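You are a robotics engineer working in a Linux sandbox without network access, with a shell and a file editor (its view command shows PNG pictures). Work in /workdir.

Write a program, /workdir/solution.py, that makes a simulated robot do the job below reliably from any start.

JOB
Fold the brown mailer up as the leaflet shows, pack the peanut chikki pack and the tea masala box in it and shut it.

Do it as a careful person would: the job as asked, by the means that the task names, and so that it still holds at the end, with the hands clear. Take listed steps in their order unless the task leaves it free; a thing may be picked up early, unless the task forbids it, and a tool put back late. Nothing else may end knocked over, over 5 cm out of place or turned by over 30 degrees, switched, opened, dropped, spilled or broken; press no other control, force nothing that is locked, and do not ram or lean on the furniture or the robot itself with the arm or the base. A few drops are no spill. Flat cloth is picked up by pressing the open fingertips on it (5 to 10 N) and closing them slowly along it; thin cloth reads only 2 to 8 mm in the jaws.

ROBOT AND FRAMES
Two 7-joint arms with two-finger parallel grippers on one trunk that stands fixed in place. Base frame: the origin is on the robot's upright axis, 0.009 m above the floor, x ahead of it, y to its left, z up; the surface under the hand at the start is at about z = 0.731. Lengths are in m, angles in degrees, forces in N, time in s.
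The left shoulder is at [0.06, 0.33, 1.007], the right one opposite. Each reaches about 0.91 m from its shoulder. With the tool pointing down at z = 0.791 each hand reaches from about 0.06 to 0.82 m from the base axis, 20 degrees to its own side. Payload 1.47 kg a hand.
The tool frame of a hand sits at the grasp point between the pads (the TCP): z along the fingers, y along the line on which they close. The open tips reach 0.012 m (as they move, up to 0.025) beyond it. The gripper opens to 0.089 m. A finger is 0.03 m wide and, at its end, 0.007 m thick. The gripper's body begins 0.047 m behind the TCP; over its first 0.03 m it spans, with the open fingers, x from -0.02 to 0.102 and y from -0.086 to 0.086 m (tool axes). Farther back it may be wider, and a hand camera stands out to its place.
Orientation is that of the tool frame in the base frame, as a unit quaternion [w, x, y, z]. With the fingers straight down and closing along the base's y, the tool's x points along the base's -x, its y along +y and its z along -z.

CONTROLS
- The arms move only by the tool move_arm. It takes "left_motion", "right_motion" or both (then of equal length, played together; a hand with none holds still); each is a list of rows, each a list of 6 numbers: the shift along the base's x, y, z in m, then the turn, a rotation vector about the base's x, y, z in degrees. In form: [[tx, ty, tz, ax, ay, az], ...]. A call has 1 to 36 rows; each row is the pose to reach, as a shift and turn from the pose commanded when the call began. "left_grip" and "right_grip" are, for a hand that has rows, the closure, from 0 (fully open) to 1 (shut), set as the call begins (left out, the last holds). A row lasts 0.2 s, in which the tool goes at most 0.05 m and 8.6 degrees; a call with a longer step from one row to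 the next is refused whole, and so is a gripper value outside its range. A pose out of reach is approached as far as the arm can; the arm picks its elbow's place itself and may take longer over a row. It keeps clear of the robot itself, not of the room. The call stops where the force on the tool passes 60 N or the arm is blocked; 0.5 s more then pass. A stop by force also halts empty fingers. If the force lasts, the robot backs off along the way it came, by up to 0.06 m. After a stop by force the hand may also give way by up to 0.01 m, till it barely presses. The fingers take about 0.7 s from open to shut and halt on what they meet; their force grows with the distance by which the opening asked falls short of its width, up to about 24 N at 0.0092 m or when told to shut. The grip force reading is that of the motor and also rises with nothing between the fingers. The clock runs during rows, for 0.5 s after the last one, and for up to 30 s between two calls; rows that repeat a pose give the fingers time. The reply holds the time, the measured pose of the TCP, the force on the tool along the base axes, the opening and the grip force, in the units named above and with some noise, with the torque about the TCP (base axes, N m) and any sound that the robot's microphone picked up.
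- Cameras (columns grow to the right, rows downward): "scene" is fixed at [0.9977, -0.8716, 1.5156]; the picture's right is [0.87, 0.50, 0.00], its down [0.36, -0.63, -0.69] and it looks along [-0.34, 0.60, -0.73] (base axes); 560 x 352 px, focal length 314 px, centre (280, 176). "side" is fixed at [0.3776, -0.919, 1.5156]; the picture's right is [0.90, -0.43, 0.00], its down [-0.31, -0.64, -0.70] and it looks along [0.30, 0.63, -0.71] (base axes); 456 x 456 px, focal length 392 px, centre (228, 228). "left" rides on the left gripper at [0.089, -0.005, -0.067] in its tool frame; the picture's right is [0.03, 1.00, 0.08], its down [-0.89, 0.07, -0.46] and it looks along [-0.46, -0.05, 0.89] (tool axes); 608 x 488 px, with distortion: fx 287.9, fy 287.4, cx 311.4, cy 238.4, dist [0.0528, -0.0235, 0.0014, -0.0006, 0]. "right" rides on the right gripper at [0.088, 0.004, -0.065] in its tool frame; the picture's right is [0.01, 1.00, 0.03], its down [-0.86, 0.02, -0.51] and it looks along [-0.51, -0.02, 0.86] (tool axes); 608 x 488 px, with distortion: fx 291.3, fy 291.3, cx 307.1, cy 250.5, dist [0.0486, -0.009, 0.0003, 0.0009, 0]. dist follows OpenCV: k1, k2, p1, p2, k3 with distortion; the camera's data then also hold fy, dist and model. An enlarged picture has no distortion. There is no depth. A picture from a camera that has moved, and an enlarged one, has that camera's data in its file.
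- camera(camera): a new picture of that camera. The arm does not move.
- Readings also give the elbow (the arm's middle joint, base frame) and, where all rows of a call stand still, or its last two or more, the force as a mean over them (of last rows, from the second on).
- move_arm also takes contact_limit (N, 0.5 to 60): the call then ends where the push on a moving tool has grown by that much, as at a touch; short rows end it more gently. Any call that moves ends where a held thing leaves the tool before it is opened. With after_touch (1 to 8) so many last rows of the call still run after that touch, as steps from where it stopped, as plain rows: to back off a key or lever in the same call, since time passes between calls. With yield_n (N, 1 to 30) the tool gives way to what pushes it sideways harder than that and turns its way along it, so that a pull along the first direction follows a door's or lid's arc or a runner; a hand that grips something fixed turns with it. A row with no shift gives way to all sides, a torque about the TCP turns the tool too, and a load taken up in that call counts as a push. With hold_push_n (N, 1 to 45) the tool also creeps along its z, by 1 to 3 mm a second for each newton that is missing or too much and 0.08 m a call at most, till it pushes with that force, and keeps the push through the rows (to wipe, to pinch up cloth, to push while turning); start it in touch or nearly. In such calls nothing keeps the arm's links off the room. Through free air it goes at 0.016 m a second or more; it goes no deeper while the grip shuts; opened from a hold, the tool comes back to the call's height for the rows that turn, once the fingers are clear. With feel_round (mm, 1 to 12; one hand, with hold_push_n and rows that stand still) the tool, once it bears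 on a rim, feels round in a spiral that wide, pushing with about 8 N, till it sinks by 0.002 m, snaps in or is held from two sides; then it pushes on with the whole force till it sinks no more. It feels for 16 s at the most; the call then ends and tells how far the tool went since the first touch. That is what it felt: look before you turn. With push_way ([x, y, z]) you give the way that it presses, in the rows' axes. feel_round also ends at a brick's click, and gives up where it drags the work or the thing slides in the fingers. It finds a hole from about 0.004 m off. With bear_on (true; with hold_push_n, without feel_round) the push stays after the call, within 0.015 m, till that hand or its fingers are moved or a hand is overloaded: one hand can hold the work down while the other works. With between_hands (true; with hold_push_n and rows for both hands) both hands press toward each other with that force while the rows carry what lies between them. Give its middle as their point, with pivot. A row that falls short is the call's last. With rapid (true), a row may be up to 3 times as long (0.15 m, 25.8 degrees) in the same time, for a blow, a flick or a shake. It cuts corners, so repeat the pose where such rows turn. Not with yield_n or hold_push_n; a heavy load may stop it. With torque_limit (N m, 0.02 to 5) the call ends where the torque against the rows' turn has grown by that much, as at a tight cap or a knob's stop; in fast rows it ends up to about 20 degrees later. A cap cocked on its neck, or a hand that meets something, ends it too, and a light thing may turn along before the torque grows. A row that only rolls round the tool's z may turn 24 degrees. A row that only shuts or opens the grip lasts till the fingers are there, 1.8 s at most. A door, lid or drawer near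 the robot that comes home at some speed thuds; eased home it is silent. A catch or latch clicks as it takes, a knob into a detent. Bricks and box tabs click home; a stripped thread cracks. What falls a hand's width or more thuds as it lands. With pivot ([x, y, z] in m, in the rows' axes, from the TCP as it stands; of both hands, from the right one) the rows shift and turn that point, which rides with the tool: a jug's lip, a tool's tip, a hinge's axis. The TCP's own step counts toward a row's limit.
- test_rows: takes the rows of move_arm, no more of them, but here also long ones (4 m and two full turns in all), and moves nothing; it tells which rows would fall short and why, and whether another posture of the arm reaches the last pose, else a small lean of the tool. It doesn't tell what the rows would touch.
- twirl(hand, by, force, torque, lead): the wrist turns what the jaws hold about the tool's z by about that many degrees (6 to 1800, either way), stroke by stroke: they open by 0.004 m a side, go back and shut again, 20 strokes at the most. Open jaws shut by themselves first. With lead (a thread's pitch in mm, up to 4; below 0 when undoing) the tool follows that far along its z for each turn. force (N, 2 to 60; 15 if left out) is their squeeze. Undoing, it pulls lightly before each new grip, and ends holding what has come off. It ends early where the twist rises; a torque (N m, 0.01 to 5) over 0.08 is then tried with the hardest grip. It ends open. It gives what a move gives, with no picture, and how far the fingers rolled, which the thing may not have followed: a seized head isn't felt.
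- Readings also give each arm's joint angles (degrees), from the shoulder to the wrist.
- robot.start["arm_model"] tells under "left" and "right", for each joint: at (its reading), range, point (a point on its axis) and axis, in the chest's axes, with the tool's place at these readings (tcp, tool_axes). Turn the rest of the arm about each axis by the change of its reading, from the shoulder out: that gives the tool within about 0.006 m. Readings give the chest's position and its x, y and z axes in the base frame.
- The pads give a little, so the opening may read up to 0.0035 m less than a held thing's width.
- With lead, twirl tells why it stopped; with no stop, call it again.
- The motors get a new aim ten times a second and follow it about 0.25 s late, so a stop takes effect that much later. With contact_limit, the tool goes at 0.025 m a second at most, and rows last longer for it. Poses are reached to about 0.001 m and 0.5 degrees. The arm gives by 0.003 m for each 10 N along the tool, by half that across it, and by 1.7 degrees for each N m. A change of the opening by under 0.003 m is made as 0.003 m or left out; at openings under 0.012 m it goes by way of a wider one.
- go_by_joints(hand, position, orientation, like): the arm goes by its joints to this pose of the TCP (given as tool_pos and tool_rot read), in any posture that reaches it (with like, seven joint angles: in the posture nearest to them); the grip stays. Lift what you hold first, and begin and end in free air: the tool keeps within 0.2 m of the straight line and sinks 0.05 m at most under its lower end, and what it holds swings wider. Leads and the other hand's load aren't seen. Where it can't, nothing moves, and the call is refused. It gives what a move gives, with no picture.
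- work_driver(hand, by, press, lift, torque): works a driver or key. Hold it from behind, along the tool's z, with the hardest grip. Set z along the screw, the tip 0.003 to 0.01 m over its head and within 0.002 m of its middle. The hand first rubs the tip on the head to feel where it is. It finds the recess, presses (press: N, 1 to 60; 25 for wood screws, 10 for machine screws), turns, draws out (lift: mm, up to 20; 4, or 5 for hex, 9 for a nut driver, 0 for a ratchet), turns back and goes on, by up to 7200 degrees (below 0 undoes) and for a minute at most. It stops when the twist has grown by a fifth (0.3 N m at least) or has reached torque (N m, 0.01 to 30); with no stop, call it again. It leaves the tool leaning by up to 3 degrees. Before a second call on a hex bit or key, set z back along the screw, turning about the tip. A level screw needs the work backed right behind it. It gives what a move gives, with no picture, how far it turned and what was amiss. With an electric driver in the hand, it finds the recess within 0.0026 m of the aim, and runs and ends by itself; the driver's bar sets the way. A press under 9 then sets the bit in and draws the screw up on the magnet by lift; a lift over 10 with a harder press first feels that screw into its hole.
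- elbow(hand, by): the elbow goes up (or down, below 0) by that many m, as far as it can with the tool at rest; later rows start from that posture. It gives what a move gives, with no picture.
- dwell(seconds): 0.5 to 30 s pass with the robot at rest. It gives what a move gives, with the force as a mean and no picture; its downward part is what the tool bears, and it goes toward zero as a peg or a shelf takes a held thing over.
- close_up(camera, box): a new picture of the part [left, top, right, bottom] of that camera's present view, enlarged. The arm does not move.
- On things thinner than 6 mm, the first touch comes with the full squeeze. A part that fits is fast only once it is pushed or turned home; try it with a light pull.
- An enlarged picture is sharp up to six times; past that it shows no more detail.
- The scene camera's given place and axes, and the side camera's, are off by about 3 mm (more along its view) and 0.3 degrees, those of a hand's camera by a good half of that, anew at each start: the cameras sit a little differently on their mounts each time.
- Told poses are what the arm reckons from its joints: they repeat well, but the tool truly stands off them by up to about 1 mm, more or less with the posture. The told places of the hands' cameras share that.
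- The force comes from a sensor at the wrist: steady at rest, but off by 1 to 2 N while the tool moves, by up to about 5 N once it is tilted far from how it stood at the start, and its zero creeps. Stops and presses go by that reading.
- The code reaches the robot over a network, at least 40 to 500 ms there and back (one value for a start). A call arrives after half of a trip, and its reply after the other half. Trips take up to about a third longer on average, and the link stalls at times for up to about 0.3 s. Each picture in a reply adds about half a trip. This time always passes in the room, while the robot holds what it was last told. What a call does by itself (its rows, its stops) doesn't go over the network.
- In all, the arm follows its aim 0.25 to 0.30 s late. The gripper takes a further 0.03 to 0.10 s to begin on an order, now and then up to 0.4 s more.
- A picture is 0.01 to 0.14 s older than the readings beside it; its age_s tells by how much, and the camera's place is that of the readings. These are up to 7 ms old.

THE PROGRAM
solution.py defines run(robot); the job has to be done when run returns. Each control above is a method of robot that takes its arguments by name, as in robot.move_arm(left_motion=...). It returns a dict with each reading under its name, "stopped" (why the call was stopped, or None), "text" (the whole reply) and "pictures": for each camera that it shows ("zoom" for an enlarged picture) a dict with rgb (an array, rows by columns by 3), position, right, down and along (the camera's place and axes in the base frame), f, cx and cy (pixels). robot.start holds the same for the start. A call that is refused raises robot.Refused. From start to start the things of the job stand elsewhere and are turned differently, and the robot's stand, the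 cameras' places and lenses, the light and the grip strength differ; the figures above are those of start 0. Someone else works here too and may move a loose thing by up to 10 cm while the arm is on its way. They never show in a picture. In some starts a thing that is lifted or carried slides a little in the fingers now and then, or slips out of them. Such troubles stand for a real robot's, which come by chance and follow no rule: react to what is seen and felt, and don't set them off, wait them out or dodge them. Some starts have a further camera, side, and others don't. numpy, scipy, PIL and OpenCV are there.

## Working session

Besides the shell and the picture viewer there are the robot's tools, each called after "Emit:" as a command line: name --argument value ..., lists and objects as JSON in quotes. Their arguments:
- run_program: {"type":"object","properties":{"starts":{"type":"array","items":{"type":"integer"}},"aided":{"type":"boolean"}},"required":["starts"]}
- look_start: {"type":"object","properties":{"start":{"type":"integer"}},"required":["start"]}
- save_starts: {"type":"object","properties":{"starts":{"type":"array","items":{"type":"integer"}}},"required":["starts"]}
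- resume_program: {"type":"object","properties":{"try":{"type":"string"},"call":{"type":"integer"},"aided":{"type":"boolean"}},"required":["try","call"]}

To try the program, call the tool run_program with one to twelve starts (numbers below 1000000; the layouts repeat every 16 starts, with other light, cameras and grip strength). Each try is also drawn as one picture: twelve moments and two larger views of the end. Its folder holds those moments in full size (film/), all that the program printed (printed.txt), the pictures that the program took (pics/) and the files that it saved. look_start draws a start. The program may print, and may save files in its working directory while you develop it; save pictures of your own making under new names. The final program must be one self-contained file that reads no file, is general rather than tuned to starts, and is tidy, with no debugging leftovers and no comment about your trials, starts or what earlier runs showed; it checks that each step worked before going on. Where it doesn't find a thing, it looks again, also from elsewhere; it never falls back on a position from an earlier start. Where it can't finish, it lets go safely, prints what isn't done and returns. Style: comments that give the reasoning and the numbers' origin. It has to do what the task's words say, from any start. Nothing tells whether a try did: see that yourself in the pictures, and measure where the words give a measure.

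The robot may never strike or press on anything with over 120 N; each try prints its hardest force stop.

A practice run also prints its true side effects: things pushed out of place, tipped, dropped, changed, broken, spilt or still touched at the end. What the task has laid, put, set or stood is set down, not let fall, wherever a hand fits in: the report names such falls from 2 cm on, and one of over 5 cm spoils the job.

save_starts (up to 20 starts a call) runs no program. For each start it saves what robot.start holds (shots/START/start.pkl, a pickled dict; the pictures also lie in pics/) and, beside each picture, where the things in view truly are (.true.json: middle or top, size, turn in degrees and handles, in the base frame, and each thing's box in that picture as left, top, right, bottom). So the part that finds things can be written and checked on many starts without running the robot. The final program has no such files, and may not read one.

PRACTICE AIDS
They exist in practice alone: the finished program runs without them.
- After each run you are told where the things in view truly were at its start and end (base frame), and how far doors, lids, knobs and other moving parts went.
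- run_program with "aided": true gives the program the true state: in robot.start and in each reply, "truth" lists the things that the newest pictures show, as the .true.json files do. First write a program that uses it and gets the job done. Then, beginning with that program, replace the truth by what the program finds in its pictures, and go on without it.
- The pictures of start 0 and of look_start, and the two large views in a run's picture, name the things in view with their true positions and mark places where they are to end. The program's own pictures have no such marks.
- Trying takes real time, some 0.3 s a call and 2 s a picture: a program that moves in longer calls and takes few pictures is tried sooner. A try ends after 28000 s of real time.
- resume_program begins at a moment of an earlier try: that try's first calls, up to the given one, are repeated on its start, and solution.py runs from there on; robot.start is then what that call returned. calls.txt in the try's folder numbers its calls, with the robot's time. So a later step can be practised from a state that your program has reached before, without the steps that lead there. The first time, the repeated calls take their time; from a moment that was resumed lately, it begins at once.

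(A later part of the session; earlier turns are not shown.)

```bash
cd /workdir; ls dev; cat dev/mk.sh; wc dev/p1_core.py dev/p2_eyes.py dev/p3_job.py; cat dev/p1_core.py
```

```text
a.png
all.sh
all_left.png
all_right.png
all_scene.png
all_side.png
armmodel.py
blank.png
exp.py
exp2.py
exp3.py
exp4.py
f.sh
g.sh
lay.py
lib0.py
loc.py
log.sh
mk.sh
old
p1_core.py
p2_eyes.py
p3_job.py
p3_overbend_draft.txt
reach.py
rec.py
rs.py
shim.py
sim.py
sum.py
sw.py
swept.py
tools.py
tops.sh
z.py
cd /workdir; cat dev/p1_core.py $(ls dev/p2_eyes.py 2>/dev/null) dev/p3_job.py dev/shim.py dev/armmodel.py ${1:-dev/exp.py} > solution.py; python3 -m py_compile solution.py
  495  2935 22969 dev/p1_core.py
  276  1785 15066 dev/p2_eyes.py
  561  3697 27287 dev/p3_job.py
 1332  8417 65322 total
"""Fold the brown mailer, pack the peanut chikki pack and the tea masala box in it, and shut it.

The order is the leaflet's: back and front wall, their ears, the side walls rolled in over the ears till their
tabs click into the base, and after the packing the lid's flap, its wings and the lid. One hand holds the mailer
while the other one folds. The card keeps only about 0.6 of a bend beyond its first 20 degrees, so each crease is
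bent well past its goal. A hand camera measures the result of each step, and what has not worked is done again.

Lengths are in mm, angles in degrees, forces in N. Strokes are written in the mailer's frame: its origin is on the
table under the middle of the base, u points toward the lid, v to the left and w up.
"""
import re
from contextlib import contextmanager, suppress
from itertools import product

import cv2
import numpy as np
from scipy.ndimage import map_coordinates
from scipy.optimize import least_squares
from scipy.spatial.transform import Rotation

U, V, W = np.eye(3)


class Failed(Exception):
    """A step did not work."""


def sin(degrees):
    return np.sin(np.radians(degrees))


def cos(degrees):
    return np.cos(np.radians(degrees))


def heading(degrees):
    return np.array([cos(degrees), sin(degrees), 0.0])


def turn(axis, degrees):
    return cv2.Rodrigues(np.asarray(axis, float) * np.radians(degrees))[0]


def turn_between(start, end):
    """Rotation vector, in degrees, that takes one orientation to another."""
    return Rotation.from_matrix(end @ start.T).as_rotvec(degrees=True)


def between(*keys, every=8.0):
    """The keys (numbers or tuples) with more filled in, so that no number changes by more than `every`."""
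    keys = np.array(keys, float)
    filled = [keys[0]]
    for a, b in zip(keys, keys[1:]):
        filled += list(np.linspace(a, b, int(np.ceil(np.abs(b - a).max() / every)) + 1)[1:])
    return filled


def grid(*values):
    """All points with the given values of x, y and z; two of each give the corners of a box."""
    return np.stack(np.meshgrid(*values), -1).reshape(-1, 3).astype(float)


# ---------------------------------------------------------------- the things

# Colours are told by weighted sums of log red, green and blue, taken against the grey table, which cancels
# light and colour cast. In warmth, card is about 0.7 over the table and the orange pack 1.4 to 2.6;
# in green, the tea box is 0.25 to 0.6 over it and card 0.2 under it.
WARM, GREEN = np.array([2.0, -1.0, -1.0]), np.array([-1.0, 1.0, 0.0])

MIDDLE = (570.0, 0.0, 735.0)  # where both arms work best, at the table's nominal height; the search begins there
PACK = (86.0, 44.0, 19.0)  # rough size of either pack, till it is measured
CARD = 3.0  # thickness
RIDGE = 66.3  # height of a finished side wall


def rectangle(u0, u1, v0, v1):
    return [(u0, v0), (u1, v0), (u1, v1), (u0, v1)]


def blank_panels():
    """The die-cut of this mailer, as measured on the flat blank; the survey checks it against the pictures.
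    Gives name: (parent, a point of the crease, the crease's axis, outline)."""
    flap = [(221, -77), (260, -77), (272, -71), (278, -58), (278, 58), (272, 71), (260, 77), (221, 77)]
    ear = [(57, 90), (114.5, 90), (113, 115), (99.5, 139.5), (61, 139.5), (57, 135.5)]
    wing = [(119.5, 81), (215, 81), (197, 136), (163, 136), (144, 123), (128, 106), (121, 92)]
    panels = {
        'base': (None, None, None, rectangle(-54, 54, -93, 93)),
        'front wall': ('base', (-54, 0), V, rectangle(-117, -54, -90, 90)),
        'back wall': ('base', (54, 0), -V, rectangle(54, 117, -90, 90)),
        'lid': ('back wall', (117, 0), -V, rectangle(117, 221, -81, 81)),
        'tuck flap': ('lid', (221, 0), -V, flap),
    }
    for side, s in (('left ', 1), ('right ', -1)):
        for name, parent, line, outline in (
                ('front ear', 'front wall', 90, [(-u, v) for u, v in ear]),
                ('back ear', 'back wall', 90, ear),
                ('outer wall', 'base', 93, rectangle(-55.5, 55.5, 93, 156)),
                ('wall top', side + 'outer wall', 156, rectangle(-51.5, 51.5, 156, 163.3)),
                ('inner wall', side + 'wall top', 163.3, [(-51, 163.3), (51, 163.3), (48, 223.5), (-48, 223.5)]),
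                ('lid wing', 'lid', 81, wing)):
            panels[side + name] = (parent, (0, s * line), s * U, [(u, s * v) for u, v in outline])
    return panels


PANELS = blank_panels()


def panel_place(name, folds):
    """(shift, rotation) that take a panel's flat (u, v, 0) to its mid-plane with the creases at `folds`."""
    parent, point, axis, _ = PANELS[name]
    if parent is None:
        return W * CARD / 2, np.eye(3)
    shift, rotation = panel_place(parent, folds)
    folded = rotation @ turn(axis, folds.get(name, 0.0))
    return shift + (rotation - folded) @ (*point, 0.0), folded


class Pack:
    """What is known of a pack: the middle of its underside (None till it is seen), its heading and its size."""

    def __init__(self, name, tint, thresholds):
        self.name, self.tint, self.thresholds, self.threshold = name, tint, thresholds, thresholds[0]
        self.origin, self.yaw, self.size = None, 0.0, np.array(PACK)

    def parts(self):
        """Its corners, in the robot's frame."""
        return [self.origin + grid((-0.5, 0.5), (-0.5, 0.5), (0, 1)) * self.size @ turn(W, self.yaw).T]


class Mailer:
    """What is known of the mailer: its frame in the robot's, and the angle of each crease."""

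    tint, threshold = WARM, 0.33

    def __init__(self):
        self.origin, self.yaw, self.squared = np.array(MIDDLE), 0.0, False
        self.folds = {name: 0.0 for name in PANELS if name != 'base'}

    @property
    def axes(self):
        return turn(W, self.yaw)

    def parts(self):
        """The corners of each panel, in the robot's frame."""
        parts = []
        for name, (*_, outline) in PANELS.items():
            shift, rotation = panel_place(name, self.folds)
            corners = np.array([(u, v, w) for u, v in outline for w in (-CARD / 2, CARD / 2)])
            parts.append(self.origin + (shift + corners @ rotation.T) @ self.axes.T)
        return parts

    def raised(self, name):
        """Whether the panel has left the table."""
        return name != 'base' and (self.folds[name] != 0 or self.raised(PANELS[name][0]))


# ---------------------------------------------------------------- poses: (position of the TCP, rotation matrix)

def tool(camera, front=0.0, out=0.0):
    """Fingers down with the hand's camera toward the heading `camera`; then the hand leans to the front and out."""
    return turn(U, -out) @ turn(V, -front) @ turn(W, camera) @ np.diag([1.0, -1.0, -1.0])


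def upright(rotation):
    """The orientation without its lean."""
    return Rotation.align_vectors([-W], [rotation[:, 2]])[0].as_matrix() @ rotation


def tip_z(opening):
    """How far the tips reach past the TCP: they swing on 55 mm links, from 12 mm when open to 25 mm when shut."""
    return np.sqrt(55.0 ** 2 - (opening / 2 - 9.0) ** 2) - 30.0


def put(point, rotation, local):
    """The pose that brings the tool's point `local` to `point`."""
    return np.asarray(point, float) - rotation @ local, rotation


def moved(pose, by):
    return pose[0] + np.asarray(by, float), pose[1]


def tips_at(point, rotation, opening=0.0):
    """The pose with `point` midway between the fingertips."""
    return put(point, rotation, (0.0, 0.0, tip_z(opening)))


def tip_on(point, rotation, opening=0.0, fingers=(-1, 1), normal=W):
    """The pose in which those fingers (by the sign of their tool y) just touch a face at `point`.
    A tip is 30 mm wide with cut corners, and 6 mm thick with a 13 mm rib that begins 9 mm up."""
    corners = np.array([(s * x, finger * (opening / 2 + y), tip_z(opening) - up)
                        for x, y, up in ((12, 0, 0), (12, 6, 0), (15, 0, 3), (15, 6, 3), (5, 13, 9))
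                        for s in (-1, 1) for finger in fingers])
    middle = np.array([0.0, np.mean(fingers) * (opening / 2 + 3), tip_z(opening)])
    standoff = ((middle - corners) @ rotation.T @ normal).max()
    return put(point + standoff * normal, rotation, middle)


def behind(panel, spot, folds, rotation, opening=0.0, fingers=(-1, 1)):
    """The pose with the tips on a panel's outer face, at the place `spot` of the flat blank."""
    shift, axes = panel_place(panel, folds)
    return tip_on(shift + axes @ (*spot, -CARD / 2), rotation, opening, fingers, -axes[:, 2])


def pinching(panel, spot, folds, flat):
    """The pose with the shut tips on a panel at `spot`. On the flat blank the tool would stand at `flat`."""
    shift, axes = panel_place(panel, folds)
    return tips_at(shift + axes @ (*spot, 0.0), axes @ flat)


def in_rows(poses, step):
    """The way from the first pose through the others, cut into rows that the robot takes (under 8.6 degrees)."""
    rows = []
    for (start, start_rotation), (end, end_rotation) in zip(poses, poses[1:]):
        twist = turn_between(start_rotation, end_rotation)
        count = int(np.ceil(max(np.linalg.norm(end - start) / step, np.linalg.norm(twist) / 8.2, 1.0)))
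        rows += [(start + (end - start) * part, turn(twist, part) @ start_rotation)
                 for part in np.arange(1, count + 1) / count]
    return rows


# ---------------------------------------------------------------- the arms

WIDEST = 88.9
STANDBY = np.array([-130.0, 260.0, 230.0])  # in front of and beside the mailer, as high as its open lid


class Arm:
    """The kinematics of one arm, from the robot's own model of it."""

    def __init__(self, model, chest):
        self.at = np.array(model['at'])
        self.low, self.high = np.array(model['range']).T
        self.points = np.array(model['point']) * 1000 + chest
        self.axes = np.array(model['axis']) / np.linalg.norm(model['axis'], axis=1)[:, None]
        self.tcp = np.array(model['tcp']) * 1000 + chest
        self.tool = Rotation.from_matrix(np.array(model['tool_axes']).T).as_matrix()
        self.shoulder = self.points[1]

    def forward(self, joints):
        """The TCP's position and orientation, their Jacobians, and points along the arm from elbow to hand."""
        shift, rotation, points, axes = np.zeros(3), np.eye(3), [], []
        for point, axis, angle in zip(self.points, self.axes, joints - self.at):
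            points.append(shift + rotation @ point)
            axes.append(rotation @ axis)
            rotation = rotation @ turn(axis, angle)
            shift = points[-1] - rotation @ point
        tcp = shift + rotation @ self.tcp
        rotation = rotation @ self.tool
        limb = np.vstack([np.linspace(points[3], points[5], 6), tcp - np.outer((220, 160, 100), rotation[:, 2])])
        return tcp, rotation, np.cross(axes, tcp - points).T, np.transpose(axes), limb

    def solve(self, pose, joints):
        """The joints nearest to those given that reach a pose, and by how many mm they miss it."""
        lever = 300.0  # mm that weigh as much as a radian: the length of hand and wrist
        for _ in range(40):
            position, rotation, linear, angular, _ = self.forward(joints)
            error = np.r_[(pose[0] - position) / lever, np.radians(turn_between(rotation, pose[1]))]
            if np.linalg.norm(error) * lever < 0.3:
                break
            jacobian = np.vstack([linear / lever, angular])
            step = jacobian.T @ np.linalg.solve(jacobian @ jacobian.T + 1e-3 * np.eye(6), error)
            joints = np.clip(joints + np.degrees(step) * min(1, 0.3 / np.abs(step).max()), self.low, self.high)
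        return joints, np.linalg.norm(error) * lever


class Hand:
    """One hand, driven in the mailer's frame. The right one sees that frame mirrored, so each stroke
    is written once, for the left hand and the left half of the blank."""

    def __init__(self, robot, mailer, name):
        self.robot, self.mailer, self.name, self.other = robot, mailer, name, None
        self.side = 1 if name == 'left' else -1
        self.mirror = np.diag([1.0, self.side, 1.0])
        self.arm = Arm(robot.start['arm_model'][name], np.array(robot.start['chest position']) * 1000)
        self.reply = robot.start
        self.target = self.measured()  # the commanded pose, in the robot's frame
        self.zero = np.zeros(3)  # the force sensor's reading in free air
        self.mount = np.zeros(6)  # how far the camera sits off its told place and axes
        self.load = None  # the force with which it leans on the work
        self.busy = self.carrying = False
        self.clicks = 0

    def own(self, panel):
        """The name of a left-hand panel on this hand's side."""
        return panel.replace('left', self.name)

    def reading(self, what):
        return np.array(self.reply[f'{self.name}_{what}'], float)

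    def measured(self):
        return self.reading('tool_pos') * 1000, Rotation.from_quat(np.roll(self.reading('tool_rot'), -1)).as_matrix()

    @property
    def axes(self):
        return self.mailer.axes @ self.mirror

    def local(self, point):
        return (point - self.mailer.origin) @ self.axes

    def to_base(self, pose):
        return self.mailer.origin + self.axes @ pose[0], self.axes @ pose[1] @ self.mirror

    @property
    def aim(self):
        return self.local(self.target[0]), self.axes.T @ self.target[1] @ self.mirror

    @property
    def position(self):
        return self.local(self.measured()[0])

    @property
    def opening(self):
        return float(self.reading('opening')) * 1000

    @property
    def force(self):
        return self.axes.T @ (self.reading('ft_force') - self.zero)

    def limb(self):
        return self.arm.forward(self.reading('joint angles'))[4]

    def parts(self):
        """Boxes round the fingers and knuckles (the first four), palm, camera and forearm, in the robot's frame."""
        (position, rotation), half, tip = self.measured(), self.opening / 2, tip_z(self.opening)
        boxes = [grid((-x, x), (s * (half - 2), s * y), z) for s in (-1, 1)
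                 for x, y, z in ((17, half + 14, (tip - 50, tip + 2)), (10, half / 2 + 66, (-90, tip - 40)))]
        boxes += [grid((-58, 35), (-53, 53), (-170, -45)), grid((30, 115), (-20, 20), (-125, -55))]
        link = grid((-50, 50), (-50, 50), (-50, 50))
        return [position + box @ rotation.T for box in boxes] + [point + link for point in self.limb()[:7]]

    def go(self, *poses, grip=None, step=40.0, settle=0, touch=None):
        """Move through the poses, `step` mm a row at most, with the jaws going to `grip` mm.
        `settle` rows at the end stand still, which gives the jaws time and a mean force.
        With `touch` the move ends where it meets that force, and tells whether it did; other stops are failures."""
        rows = in_rows([self.target, *map(self.to_base, poses)], step)
        rows += rows[-1:] * settle
        options = {'contact_limit': touch} if touch else {}
        if grip is not None:
            options[self.name + '_grip'] = float(np.clip(1 - grip / WIDEST, 0, 1))
        while rows:
            done, (start, start_rotation) = min(len(rows), 36), self.target
            options[self.name + '_motion'] = [
                np.r_[(position - start) / 1000, turn_between(start_rotation, rotation)].tolist()
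                for position, rotation in rows[:done]]
            self.reply = self.robot.move_arm(**options)
            text, stopped = self.reply['text'], self.reply['stopped']
            self.clicks += text.count('click')
            self.target = self.measured() if stopped or 'out of reach' in text else rows[done - 1]
            if stopped:
                self.other.bear_again(self.reply)
                left_in_row = re.search(r'row (\d+).*left the tool', text)
                if not left_in_row:
                    if touch:
                        return True
                    raise Failed(f'the {self.name} hand was stopped')
                if self.carrying:
                    self.carrying = False
                    raise Failed('the pack slipped out of the fingers')
                # Card that has touched both fingers counts as held, so sliding off it ends a call too.
                done = int(left_in_row[1]) - 1
            rows = rows[done:]
        return False

    def shift(self, by, **options):
        return self.go(moved(self.aim, by), **options)

    def pinch(self, pose, **options):
        """Shut the jaws on the card."""
        self.go(pose, grip=0, settle=3, **options)
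        if not 0.3 * CARD < self.opening < 2.5 * CARD:
            raise Failed(f'the {self.name} hand missed the card')

    def give(self):
        """mm that the tips give way per newton: from the joint servos' stiffness (N m/rad) and the wrist's own."""
        _, rotation, linear, *_ = self.arm.forward(self.reading('joint angles'))
        servos = linear @ np.diag(1e-3 / np.array([1330, 1330, 880, 880, 880, 700, 700])) @ linear.T
        return self.axes.T @ (servos + rotation @ np.diag([0.17, 0.17, 0.33]) @ rotation.T) @ self.axes

    def bear(self, force, within):
        """Lean on what lies ahead till it pushes back with `force`. False if nothing does within so many mm.
        The arm is the spring, so its aim goes as deep as it gives, and not quite along the force."""
        size, start, self.load = np.linalg.norm(force), self.position, None
        for _ in range(12):
            missing = force - self.force
            if abs(missing @ force) / size < 0.8 + 0.1 * size:
                self.load = force
                return True
            if np.linalg.norm(self.position - start) > within:
                break
            self.shift(-0.9 * self.give() @ missing, step=4, settle=2, touch=60)
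        return False

    def bear_again(self, reply):
        """A stop of the other hand takes this one's push off as well."""
        if self.load is not None:
            self.reply = reply
            self.target = moved(self.measured(), -self.axes @ self.give() @ self.force)
            self.bear(self.load, within=10)

    def let_up(self):
        """Take the load off the way it was put on, so that nothing is dragged."""
        self.load = None
        self.shift(self.give() @ self.force, step=5)

    def room(self, joints, rows, staying):
        """Degrees left to the nearest joint stop while the arm follows the rows; below 0 if it cannot.
        A joint that has to race (50 degrees a row), as near a straight wrist, counts like a stop, and so does
        nearing the other arm (links 100 mm thick). A hand that is `staying` keeps its arm on its own side."""
        least, other = 25.0, self.other.limb()
        for pose in rows:
            before = joints
            joints, miss = self.arm.solve(self.to_base(pose), before)
            limb = self.arm.forward(joints)[4]
            gap = np.linalg.norm(limb[:, None] - other, axis=2).min() - 100
            if staying:
                gap = min(gap, self.side * limb[0, 1] - 100, self.local(limb[5])[1] - 20)
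            least = min(least, *(joints - self.arm.low), *(self.arm.high - joints), 50 - np.abs(joints - before).max(),
                        gap / 2, -miss if miss > 1 else least)
            if least < -30:
                break
        return least

    def posture(self, poses, staying=False):
        """(room, joints) of the posture at the first pose from which the others are best followed.
        The wrist cannot roll right round, so both ways round and several elbow swings are tried, small ones first."""
        first, rows = self.to_base(poses[0]), in_rows([poses[0], *poses], 50)
        reach = first[0] - self.arm.shoulder
        inward = -self.side * np.degrees(np.arctan2(reach[1], reach[0]))
        postures = []
        for swing in (0, 35, -35, 70, -70):
            for roll in (-110, 0, 110):
                joints, miss = self.arm.solve(first, np.array([inward - swing, 0, swing, 110, 0, 80, roll]))
                if miss < 1:
                    room = self.room(joints, rows, staying)
                    postures.append((room - 0.1 * abs(swing), room, joints.tolist()))
            if postures and max(postures)[0] > 15:
                break
        if not postures:
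            raise Failed(f"the work is out of the {self.name} hand's reach")
        return max(postures)[1:]

    def reaches(self, poses):
        return self.posture([(STANDBY, upright(poses[0][1])), *poses])[0] >= 0

    def swing_to(self, pose, then=(), staying=False):
        """Go to a pose high over the table by the joints, in a posture that suits the poses to come."""
        position, rotation = self.to_base(pose)
        goal = dict(hand=self.name, position=(position / 1000).tolist(), like=self.posture([pose, *then], staying)[1],
                    orientation=np.roll(Rotation.from_matrix(rotation).as_quat(), 1).tolist())
        try:
            self.reply = self.robot.go_by_joints(**goal)
        except self.robot.Refused:  # too wide a swing: travel first and change posture there
            self.go((pose[0], self.aim[1]))
            self.reply = self.robot.go_by_joints(**goal)
        self.target = position, rotation
        if self.reply['stopped']:
            self.target = self.measured()
            raise Failed(f'the {self.name} arm was stopped')

    def enter(self, way_in, work=(), grip=0.0, staying=False):
        """From standby along `way_in`, in a posture that also suits the poses of the `work` to come.
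        The last leg feels its way; brushing a flap takes under 8 N."""
        self.swing_to((STANDBY, upright(way_in[0][1])), [*way_in, *work], staying)
        self.busy = True
        self.go(*way_in[:-1], grip=grip, settle=2)
        self.zero = self.reading('ft_force')
        if self.go(way_in[-1], settle=2, touch=8):
            raise Failed(f'something is in the way of the {self.name} hand')

    def leave(self, *way_out):
        """Along `way_out` to standby."""
        self.load = None
        self.go(*way_out, (STANDBY, upright((way_out[-1] if way_out else self.aim)[1])))
        self.busy = False

    def back_out(self):
        """Let go from any state: set down what is carried, ease off, open, and draw back along the fingers."""
        if self.carrying:
            self.shift(-120 * W, touch=4)
        if self.load is not None:
            self.let_up()
        self.carrying = False
        self.go(self.aim, grip=self.opening + 10, settle=2)
        position, rotation = moved(self.aim, -55 * self.aim[1][:, 2])
        self.leave((position, rotation), (np.r_[position[:2], STANDBY[2] + 40], rotation))


def let_go(hand):
    """Get both hands clear; one that holds the mailer goes last."""
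    for each in sorted((hand, hand.other), key=lambda each: each.load is not None):
        for _ in range(3):
            if each.busy:
                with suppress(Failed, hand.robot.Refused):
                    each.back_out()
```

```bash
cd /workdir; cat dev/p2_eyes.py
```

```text
# ---------------------------------------------------------------- seeing

LOOKOUT = 330.0  # height of a hand that looks: over the open lid and over bottles on the table


class View:
    """A picture from a hand's camera, in colours relative to the table's `grey`."""

    def __init__(self, hand, picture, grey=None):
        self.hand, self.masks = hand, {}
        self.position = np.array(picture['position']) * 1000
        self.told_axes = np.array([picture['right'], picture['down'], picture['along']]).T
        self.lens = np.array([[picture['f'], 0, picture['cx'] - 0.5],
                              [0, picture.get('fy', picture['f']), picture['cy'] - 0.5], [0, 0, 1]])
        # The 4 keeps the logarithm calm in dark places, and leaves 0 where undistorting has no data.
        rgb = cv2.undistort(picture['rgb'].astype(np.float32) + 4, self.lens, np.array(picture.get('dist', [0.0] * 5)))
        self.shape = rgb.shape[:2]
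        hidden = (rgb.min(axis=2) < 3) | self.silhouette(hand.parts()[:4] + hand.other.parts())
        self.hidden = cv2.dilate(hidden.astype(np.uint8), np.ones((9, 9)), borderValue=1) > 0
        smooth = np.maximum(cv2.GaussianBlur(rgb, (0, 0), 0.8), 1)
        if grey is None:  # the table is the least warm of the large things round the mailer
            around = self.project(hand.mailer.origin + grid(np.arange(-60, 260, 10), np.arange(-560, 570, 10), 0))
            colours = self.at(smooth, around[~self.at(self.hidden, around)])
            if len(colours) < 20:
                raise Failed('the table is not in view')
            warmth = np.log(colours) @ WARM
            grey = np.median(colours[np.abs(warmth - np.sort(warmth)[len(warmth) // 5]) < 0.12], axis=0)
        self.grey, self.rgb, self.logs = grey, rgb / grey, np.log(smooth / grey)

    def closer(self, thing):
        """An enlarged view of the thing."""
        pixels, size = self.project(np.vstack(thing.parts())), np.array(self.shape[::-1])
        half = size / 2 * np.clip(((np.ptp(pixels, axis=0) + 40) / size).max(), 0.25, 1)
        middle = np.clip((pixels.min(axis=0) + pixels.max(axis=0)) / 2, half, size - half)
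        box = np.r_[middle - half, middle + half].astype(int).tolist()
        return View(self.hand, self.hand.robot.close_up(camera=self.hand.name, box=box)['pictures']['zoom'], self.grey)

    def eye(self):
        """The camera's true place and axes, as far as they are known."""
        axes = self.told_axes @ turn(self.hand.mount[3:], 1)
        return self.position + axes @ self.hand.mount[:3], axes

    def project(self, points):
        place, axes = self.eye()
        local = (points - place) @ axes @ self.lens.T
        return local[..., :2] / np.maximum(local[..., 2:], 10)

    def on_plane(self, pixel, z):
        place, axes = self.eye()
        ray = axes @ np.linalg.solve(self.lens, (*pixel, 1))
        return place + ray * (z - place[2]) / min(ray[2], -0.05)

    def at(self, image, pixels):
        columns, rows = np.moveaxis(np.clip(np.rint(pixels), 0, np.array(self.shape[::-1]) - 1).astype(int), -1, 0)
        return image[rows, columns]

    def silhouette(self, parts):
        mask = np.zeros(self.shape, np.uint8)
        for part in parts:
            if ((part - self.position) @ self.told_axes[:, 2]).max() > 10:
                cv2.fillConvexPoly(mask, cv2.convexHull((self.project(part) * 8).astype(np.int32)), 1, shift=3)
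        return mask > 0

    def drawn(self, thing):
        """Where the thing should show."""
        return self.silhouette(thing.parts()) & ~self.hidden

    def coloured(self, thing):
        """The patches that have the thing's colour, with its print filled in, numbered from 1."""
        key = thing, thing.threshold
        if key not in self.masks:
            mask = (self.logs @ thing.tint > thing.threshold).astype(np.uint8)
            mask = cv2.morphologyEx(mask, cv2.MORPH_CLOSE, np.ones((3, 3))) & ~self.hidden
            rims = cv2.findContours(mask, cv2.RETR_EXTERNAL, cv2.CHAIN_APPROX_SIMPLE)[0]
            self.masks[key] = np.zeros(self.shape, np.uint8)
            for number, rim in enumerate((rim for rim in rims if cv2.contourArea(rim) > 80), 1):
                cv2.drawContours(self.masks[key], [rim], 0, number, -1)
        return self.masks[key]

    def middle(self, mask, z):
        """The point at height z under the middle of a patch."""
        moments = cv2.moments(mask.astype(np.uint8), True)
        return self.on_plane(np.array([moments['m10'], moments['m01']]) / max(moments['m00'], 1), z)

    def overlap(self, thing, seen):
        drawn = self.drawn(thing)
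        return np.count_nonzero(drawn & seen) / max(np.count_nonzero(drawn | seen), 1)

    def outline(self, thing, reach):
        """Points every 3 px along the outline that the thing should have, and the picture's edge within `reach` px.
        Gives each point's two corners and share between them, its outward normal, the edge, and how far off it is."""
        parts, rows, first = thing.parts(), [], 0
        for part in parts:
            pixels = self.project(part)
            hull = cv2.convexHull(pixels.astype(np.float32), returnPoints=False).ravel()
            for a, b in zip(hull, np.roll(hull, -1)):
                along = pixels[b] - pixels[a]
                length = np.linalg.norm(along)
                rows += [(first + a, first + b, share, *(pixels[a] + share * along), *(along[::-1] * (1, -1) / length))
                         for share in np.arange(2, length - 1, 3) / length]
            first += len(part)
        rows = np.reshape(rows, (-1, 7))
        across = rows[:, None, 3:5] + rows[:, None, 5:] * np.array([-3, 2, 4])[:, None]
        outermost = (self.at(self.silhouette(parts), across) == (True, False, False)).all(axis=1)
        rows = rows[outermost & ~self.at(self.hidden, across).any(axis=1)]
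        points, normals = rows[:, 3:5], rows[:, 5:]

        # First the nearest step from the thing's colour to another, then the middle of its slope.
        steps = np.arange(-reach - 1, reach + 2)
        inside = self.at(self.coloured(thing), points[:, None] + normals[:, None] * steps[:, None]) > 0
        distance = np.where(inside[:, :-1] & ~inside[:, 1:], np.abs(steps[1:] - 0.5), np.inf)
        off = steps[1:][distance.argmin(axis=1)] - 0.5
        near = np.arange(-3, 3.1, 0.5)
        samples = points[:, None] + normals[:, None] * (off[:, None] + near)[..., None]
        slope = np.maximum(-np.diff(map_coordinates(self.rgb @ thing.tint, samples.T[::-1], order=1).T), 1e-6) ** 2
        off += slope @ (near[1:] - 0.25) / slope.sum(axis=1)
        edges = points + normals * off[:, None]
        off[np.isinf(distance.min(axis=1)) | self.at(self.hidden, edges + 2 * normals)] = np.inf
        return rows[:, :2].astype(int), rows[:, 2:3], normals, edges, off

    def bears_out(self, thing):
        """Whether most of the thing's outline has an edge within 2 px; a right fit has 0.85 of it or more."""
        off = self.outline(thing, 3)[4]
        return np.sum(np.abs(off) < 2) > 0.7 * max(len(off), 30)


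def fit(thing, views, unknowns, reaches):
    """Move the unknowns, each given as (store, key, how far it may be off), till the thing's outline lies on the
    pictures' edges. Each round seeks edges within so many px; far ones count less, as they may be others'."""
    prior, slack = np.array([(store[key], slack) for store, key, slack in unknowns]).T

    def misses(change, outlines, reach):
        for (store, key, _), value in zip(unknowns, prior + slack * change):
            store[key] = value
        corners, all_misses = np.vstack(thing.parts()), [change]
        for view, (ends, share, normals, edges, off) in zip(views, outlines):
            points = view.project(corners[ends[:, 0]] * (1 - share) + corners[ends[:, 1]] * share)
            miss = ((points - edges) * normals).sum(axis=1)[np.isfinite(off)]
            all_misses.append(miss / np.sqrt(1 + (3 * miss / reach) ** 2))
        return np.concatenate(all_misses)

    best = np.zeros(len(unknowns))
    for pixels in reaches:
        found = [view.outline(thing, pixels) for view in views]
        best = least_squares(misses, best, args=(found, pixels), max_nfev=5).x
        misses(best, found, pixels)


def placing(thing, mm=10, degrees=5):
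    return [(thing.origin, 0, mm), (thing.origin, 1, mm), (vars(thing), 'yaw', degrees)]


def find(thing, view, z, least, **choices):
    """Lay the thing, with each mix of the `choices`, on each patch of its colour within the arms' reach, and keep
    the best match. If that shares no more than the part `least` of its area, the thing stays as it was."""
    best, state = least, dict(vars(thing))
    for choice in product(*choices.values()):
        vars(thing).update(zip(choices, choice))
        patches = view.coloured(thing)
        for number in range(1, int(patches.max()) + 1):
            seen = patches == number
            thing.origin = place = view.middle(seen, z)
            if 400 < np.linalg.norm(place[:2]) < 950 and view.overlap(thing, seen) > 0.1:
                for _ in range(3):
                    thing.origin = thing.origin + place - view.middle(view.drawn(thing), z)
                if view.overlap(thing, seen) > best:
                    best, state = view.overlap(thing, seen), dict(vars(thing))
    vars(thing).update(state)
    return best > least


def look(hand, at, camera, aside):
    """A view of the place `at`, from `aside` mm off toward the heading `camera`, between open fingers."""
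    if not hand.other.busy and np.linalg.norm((hand.other.aim[0] - STANDBY)[:2]) > 60:
        hand.other.go((np.r_[STANDBY[:2], LOOKOUT], hand.other.aim[1]))
    position = at + hand.mirror @ heading(camera) * aside + LOOKOUT * W
    reach = (position - hand.arm.shoulder) * (1, 1, 0)
    position -= reach * max(1 - 610 / np.linalg.norm(reach), 0)  # as far as an upright hand gets at that height
    hand.swing_to((hand.local(position), tool(camera - hand.side * hand.mailer.yaw)))
    if hand.opening < WIDEST - 2:
        hand.go(hand.aim, grip=WIDEST)
    return View(hand, hand.robot.camera(camera=hand.name)['pictures'][hand.name])


def find_blank(hands):
    """Find the flat blank: first in the middle of the table, then to the sides and farther back."""
    mailer = hands[0].mailer
    for offset, hand in product(((50, 0, 0), (50, 200, 0), (150, 100, 0)), hands):
        mailer.origin, mailer.yaw = np.array(MIDDLE), 0.0
        view = look(hand, mailer.origin + hand.mirror @ offset, 115, 150)
        if find(mailer, view, MIDDLE[2], 0.65, yaw=range(-180, 180, 10)):
            fit(mailer, [view], [*placing(mailer, 30, 10), (mailer.origin, 2, 15)], (24, 16, 10, 6, 3))
            if view.bears_out(mailer):
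                return
    raise Failed('the flat mailer was not found')


def survey(hands):
    """Measure where the blank lies. Views from three sides also tell how each camera sits on its mount,
    and a touch gives the height, which pictures from above tell poorly."""
    mailer, toucher = hands[0].mailer, hands[1]
    find_blank(hands)
    views = [look(hand, mailer.origin + mailer.axes @ (60, 0, 0), camera, 130).closer(mailer)
             for hand in hands for camera in (-170, 10, 115)]
    mounts = [(hand.mount, k, slack) for hand in hands for k, slack in enumerate((0.5, 0.5, 0.8, 0.05, 0.05, 0.05))]
    fit(mailer, views, [*placing(mailer), (mailer.origin, 2, 10)], (12, 8))
    fit(mailer, views, placing(mailer) + mounts, (8, 5))
    if not all(view.bears_out(mailer) for view in views):
        for hand in hands:
            hand.mount[:] = 0
        raise Failed('the views of the mailer do not agree')
    way_in = [tip_on((0, 30, CARD + w), tool(90)) for w in (97, 30, 6)]
    toucher.enter(way_in)
    if not (toucher.shift(-14 * W, step=1, touch=3) and toucher.bear(4 * W, within=4)):
        raise Failed('the mailer was not felt')
    mailer.origin[2] += toucher.position[2] - tip_z(0) - CARD
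    toucher.leave(way_in[0])
    fit(mailer, views, placing(mailer) + mounts, (5, 3, 3))
    see_mailer(toucher)


def see_mailer(hand, doubtful=()):
    """Measure anew where the mailer stands and how far its creases are folded. The `doubtful` ones may have
    stayed anywhere short of their angle; where the view cannot tell, they keep it."""
    mailer = hand.mailer
    origin, yaw, folds = mailer.origin, mailer.yaw, mailer.folds
    for camera, aside in ((115, 160), (70, 160), (150, 200)):
        view = look(hand, origin + 20 * U, camera, aside)
        for shifted in (False, True):
            mailer.origin, mailer.folds = origin.copy(), dict(folds)
            if shifted:
                find(mailer, view, origin[2], 0.5, yaw=yaw + np.arange(-40, 41, 5))
            for name in doubtful:
                scores = {}
                for angle in np.arange(folds[name] + 30, -7, -6):
                    mailer.folds[name] = angle
                    scores[angle] = view.overlap(mailer, view.coloured(mailer) > 0) - 1e-4 * abs(angle - folds[name])
                mailer.folds[name] = max(scores, key=scores.get)
            unknowns = placing(mailer) + [(mailer.folds, name, 2) for name in folds if mailer.raised(name)]
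            fit(mailer, [view], unknowns, (12, 8, 5, 3, 3))
            if view.bears_out(mailer):
                fit(mailer, [view.closer(mailer)], unknowns, (5, 3))
                return
            mailer.origin, mailer.yaw, mailer.folds = origin, yaw, folds
    raise Failed('the mailer does not look as it should')


def hand_beside(hand, point):
    """The hand on whose side of the mailer a point lies."""
    return hand if hand.local(point)[1] > 0 else hand.other


def see_pack(hand, pack):
    """Find the pack, lying flat or on its edge: at its last known place, else round the mailer and in it."""
    mailer = hand.mailer
    offsets = (40, 290, 0), (170, 170, 0), (-90, 140, 0), (0, 10, 0)
    places = [mailer.origin + each.mirror @ offset for offset in offsets for each in (hand, hand.other)]
    for place in places if pack.origin is None else [pack.origin, *places]:
        for _ in range(3):
            view = look(hand_beside(hand, place), place, -120, 25)
            if not find(pack, view, mailer.origin[2], 0.5, yaw=range(0, 180, 15), threshold=pack.thresholds,
                        size=np.array(PACK)[[[0, 1, 2], [0, 2, 1]]]):
                break
            unknowns = placing(pack) + [(pack.size, k, slack) for k, slack in enumerate((10, 5, 0.5))]
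            fit(pack, [view], unknowns, (8, 5, 3))
            # Its sides are too dark to tell from the table, so it is measured only from nearly above.
            if np.linalg.norm(pack.origin - place) < 50:
                view = view.closer(pack)
                fit(pack, [view], unknowns, (10, 5, 3))
                if view.bears_out(pack) and np.allclose(np.sort(pack.size), np.sort(PACK), rtol=0.3):
                    return
            place = pack.origin
    pack.origin = None
    raise Failed(f'the {pack.name} was not found')
```

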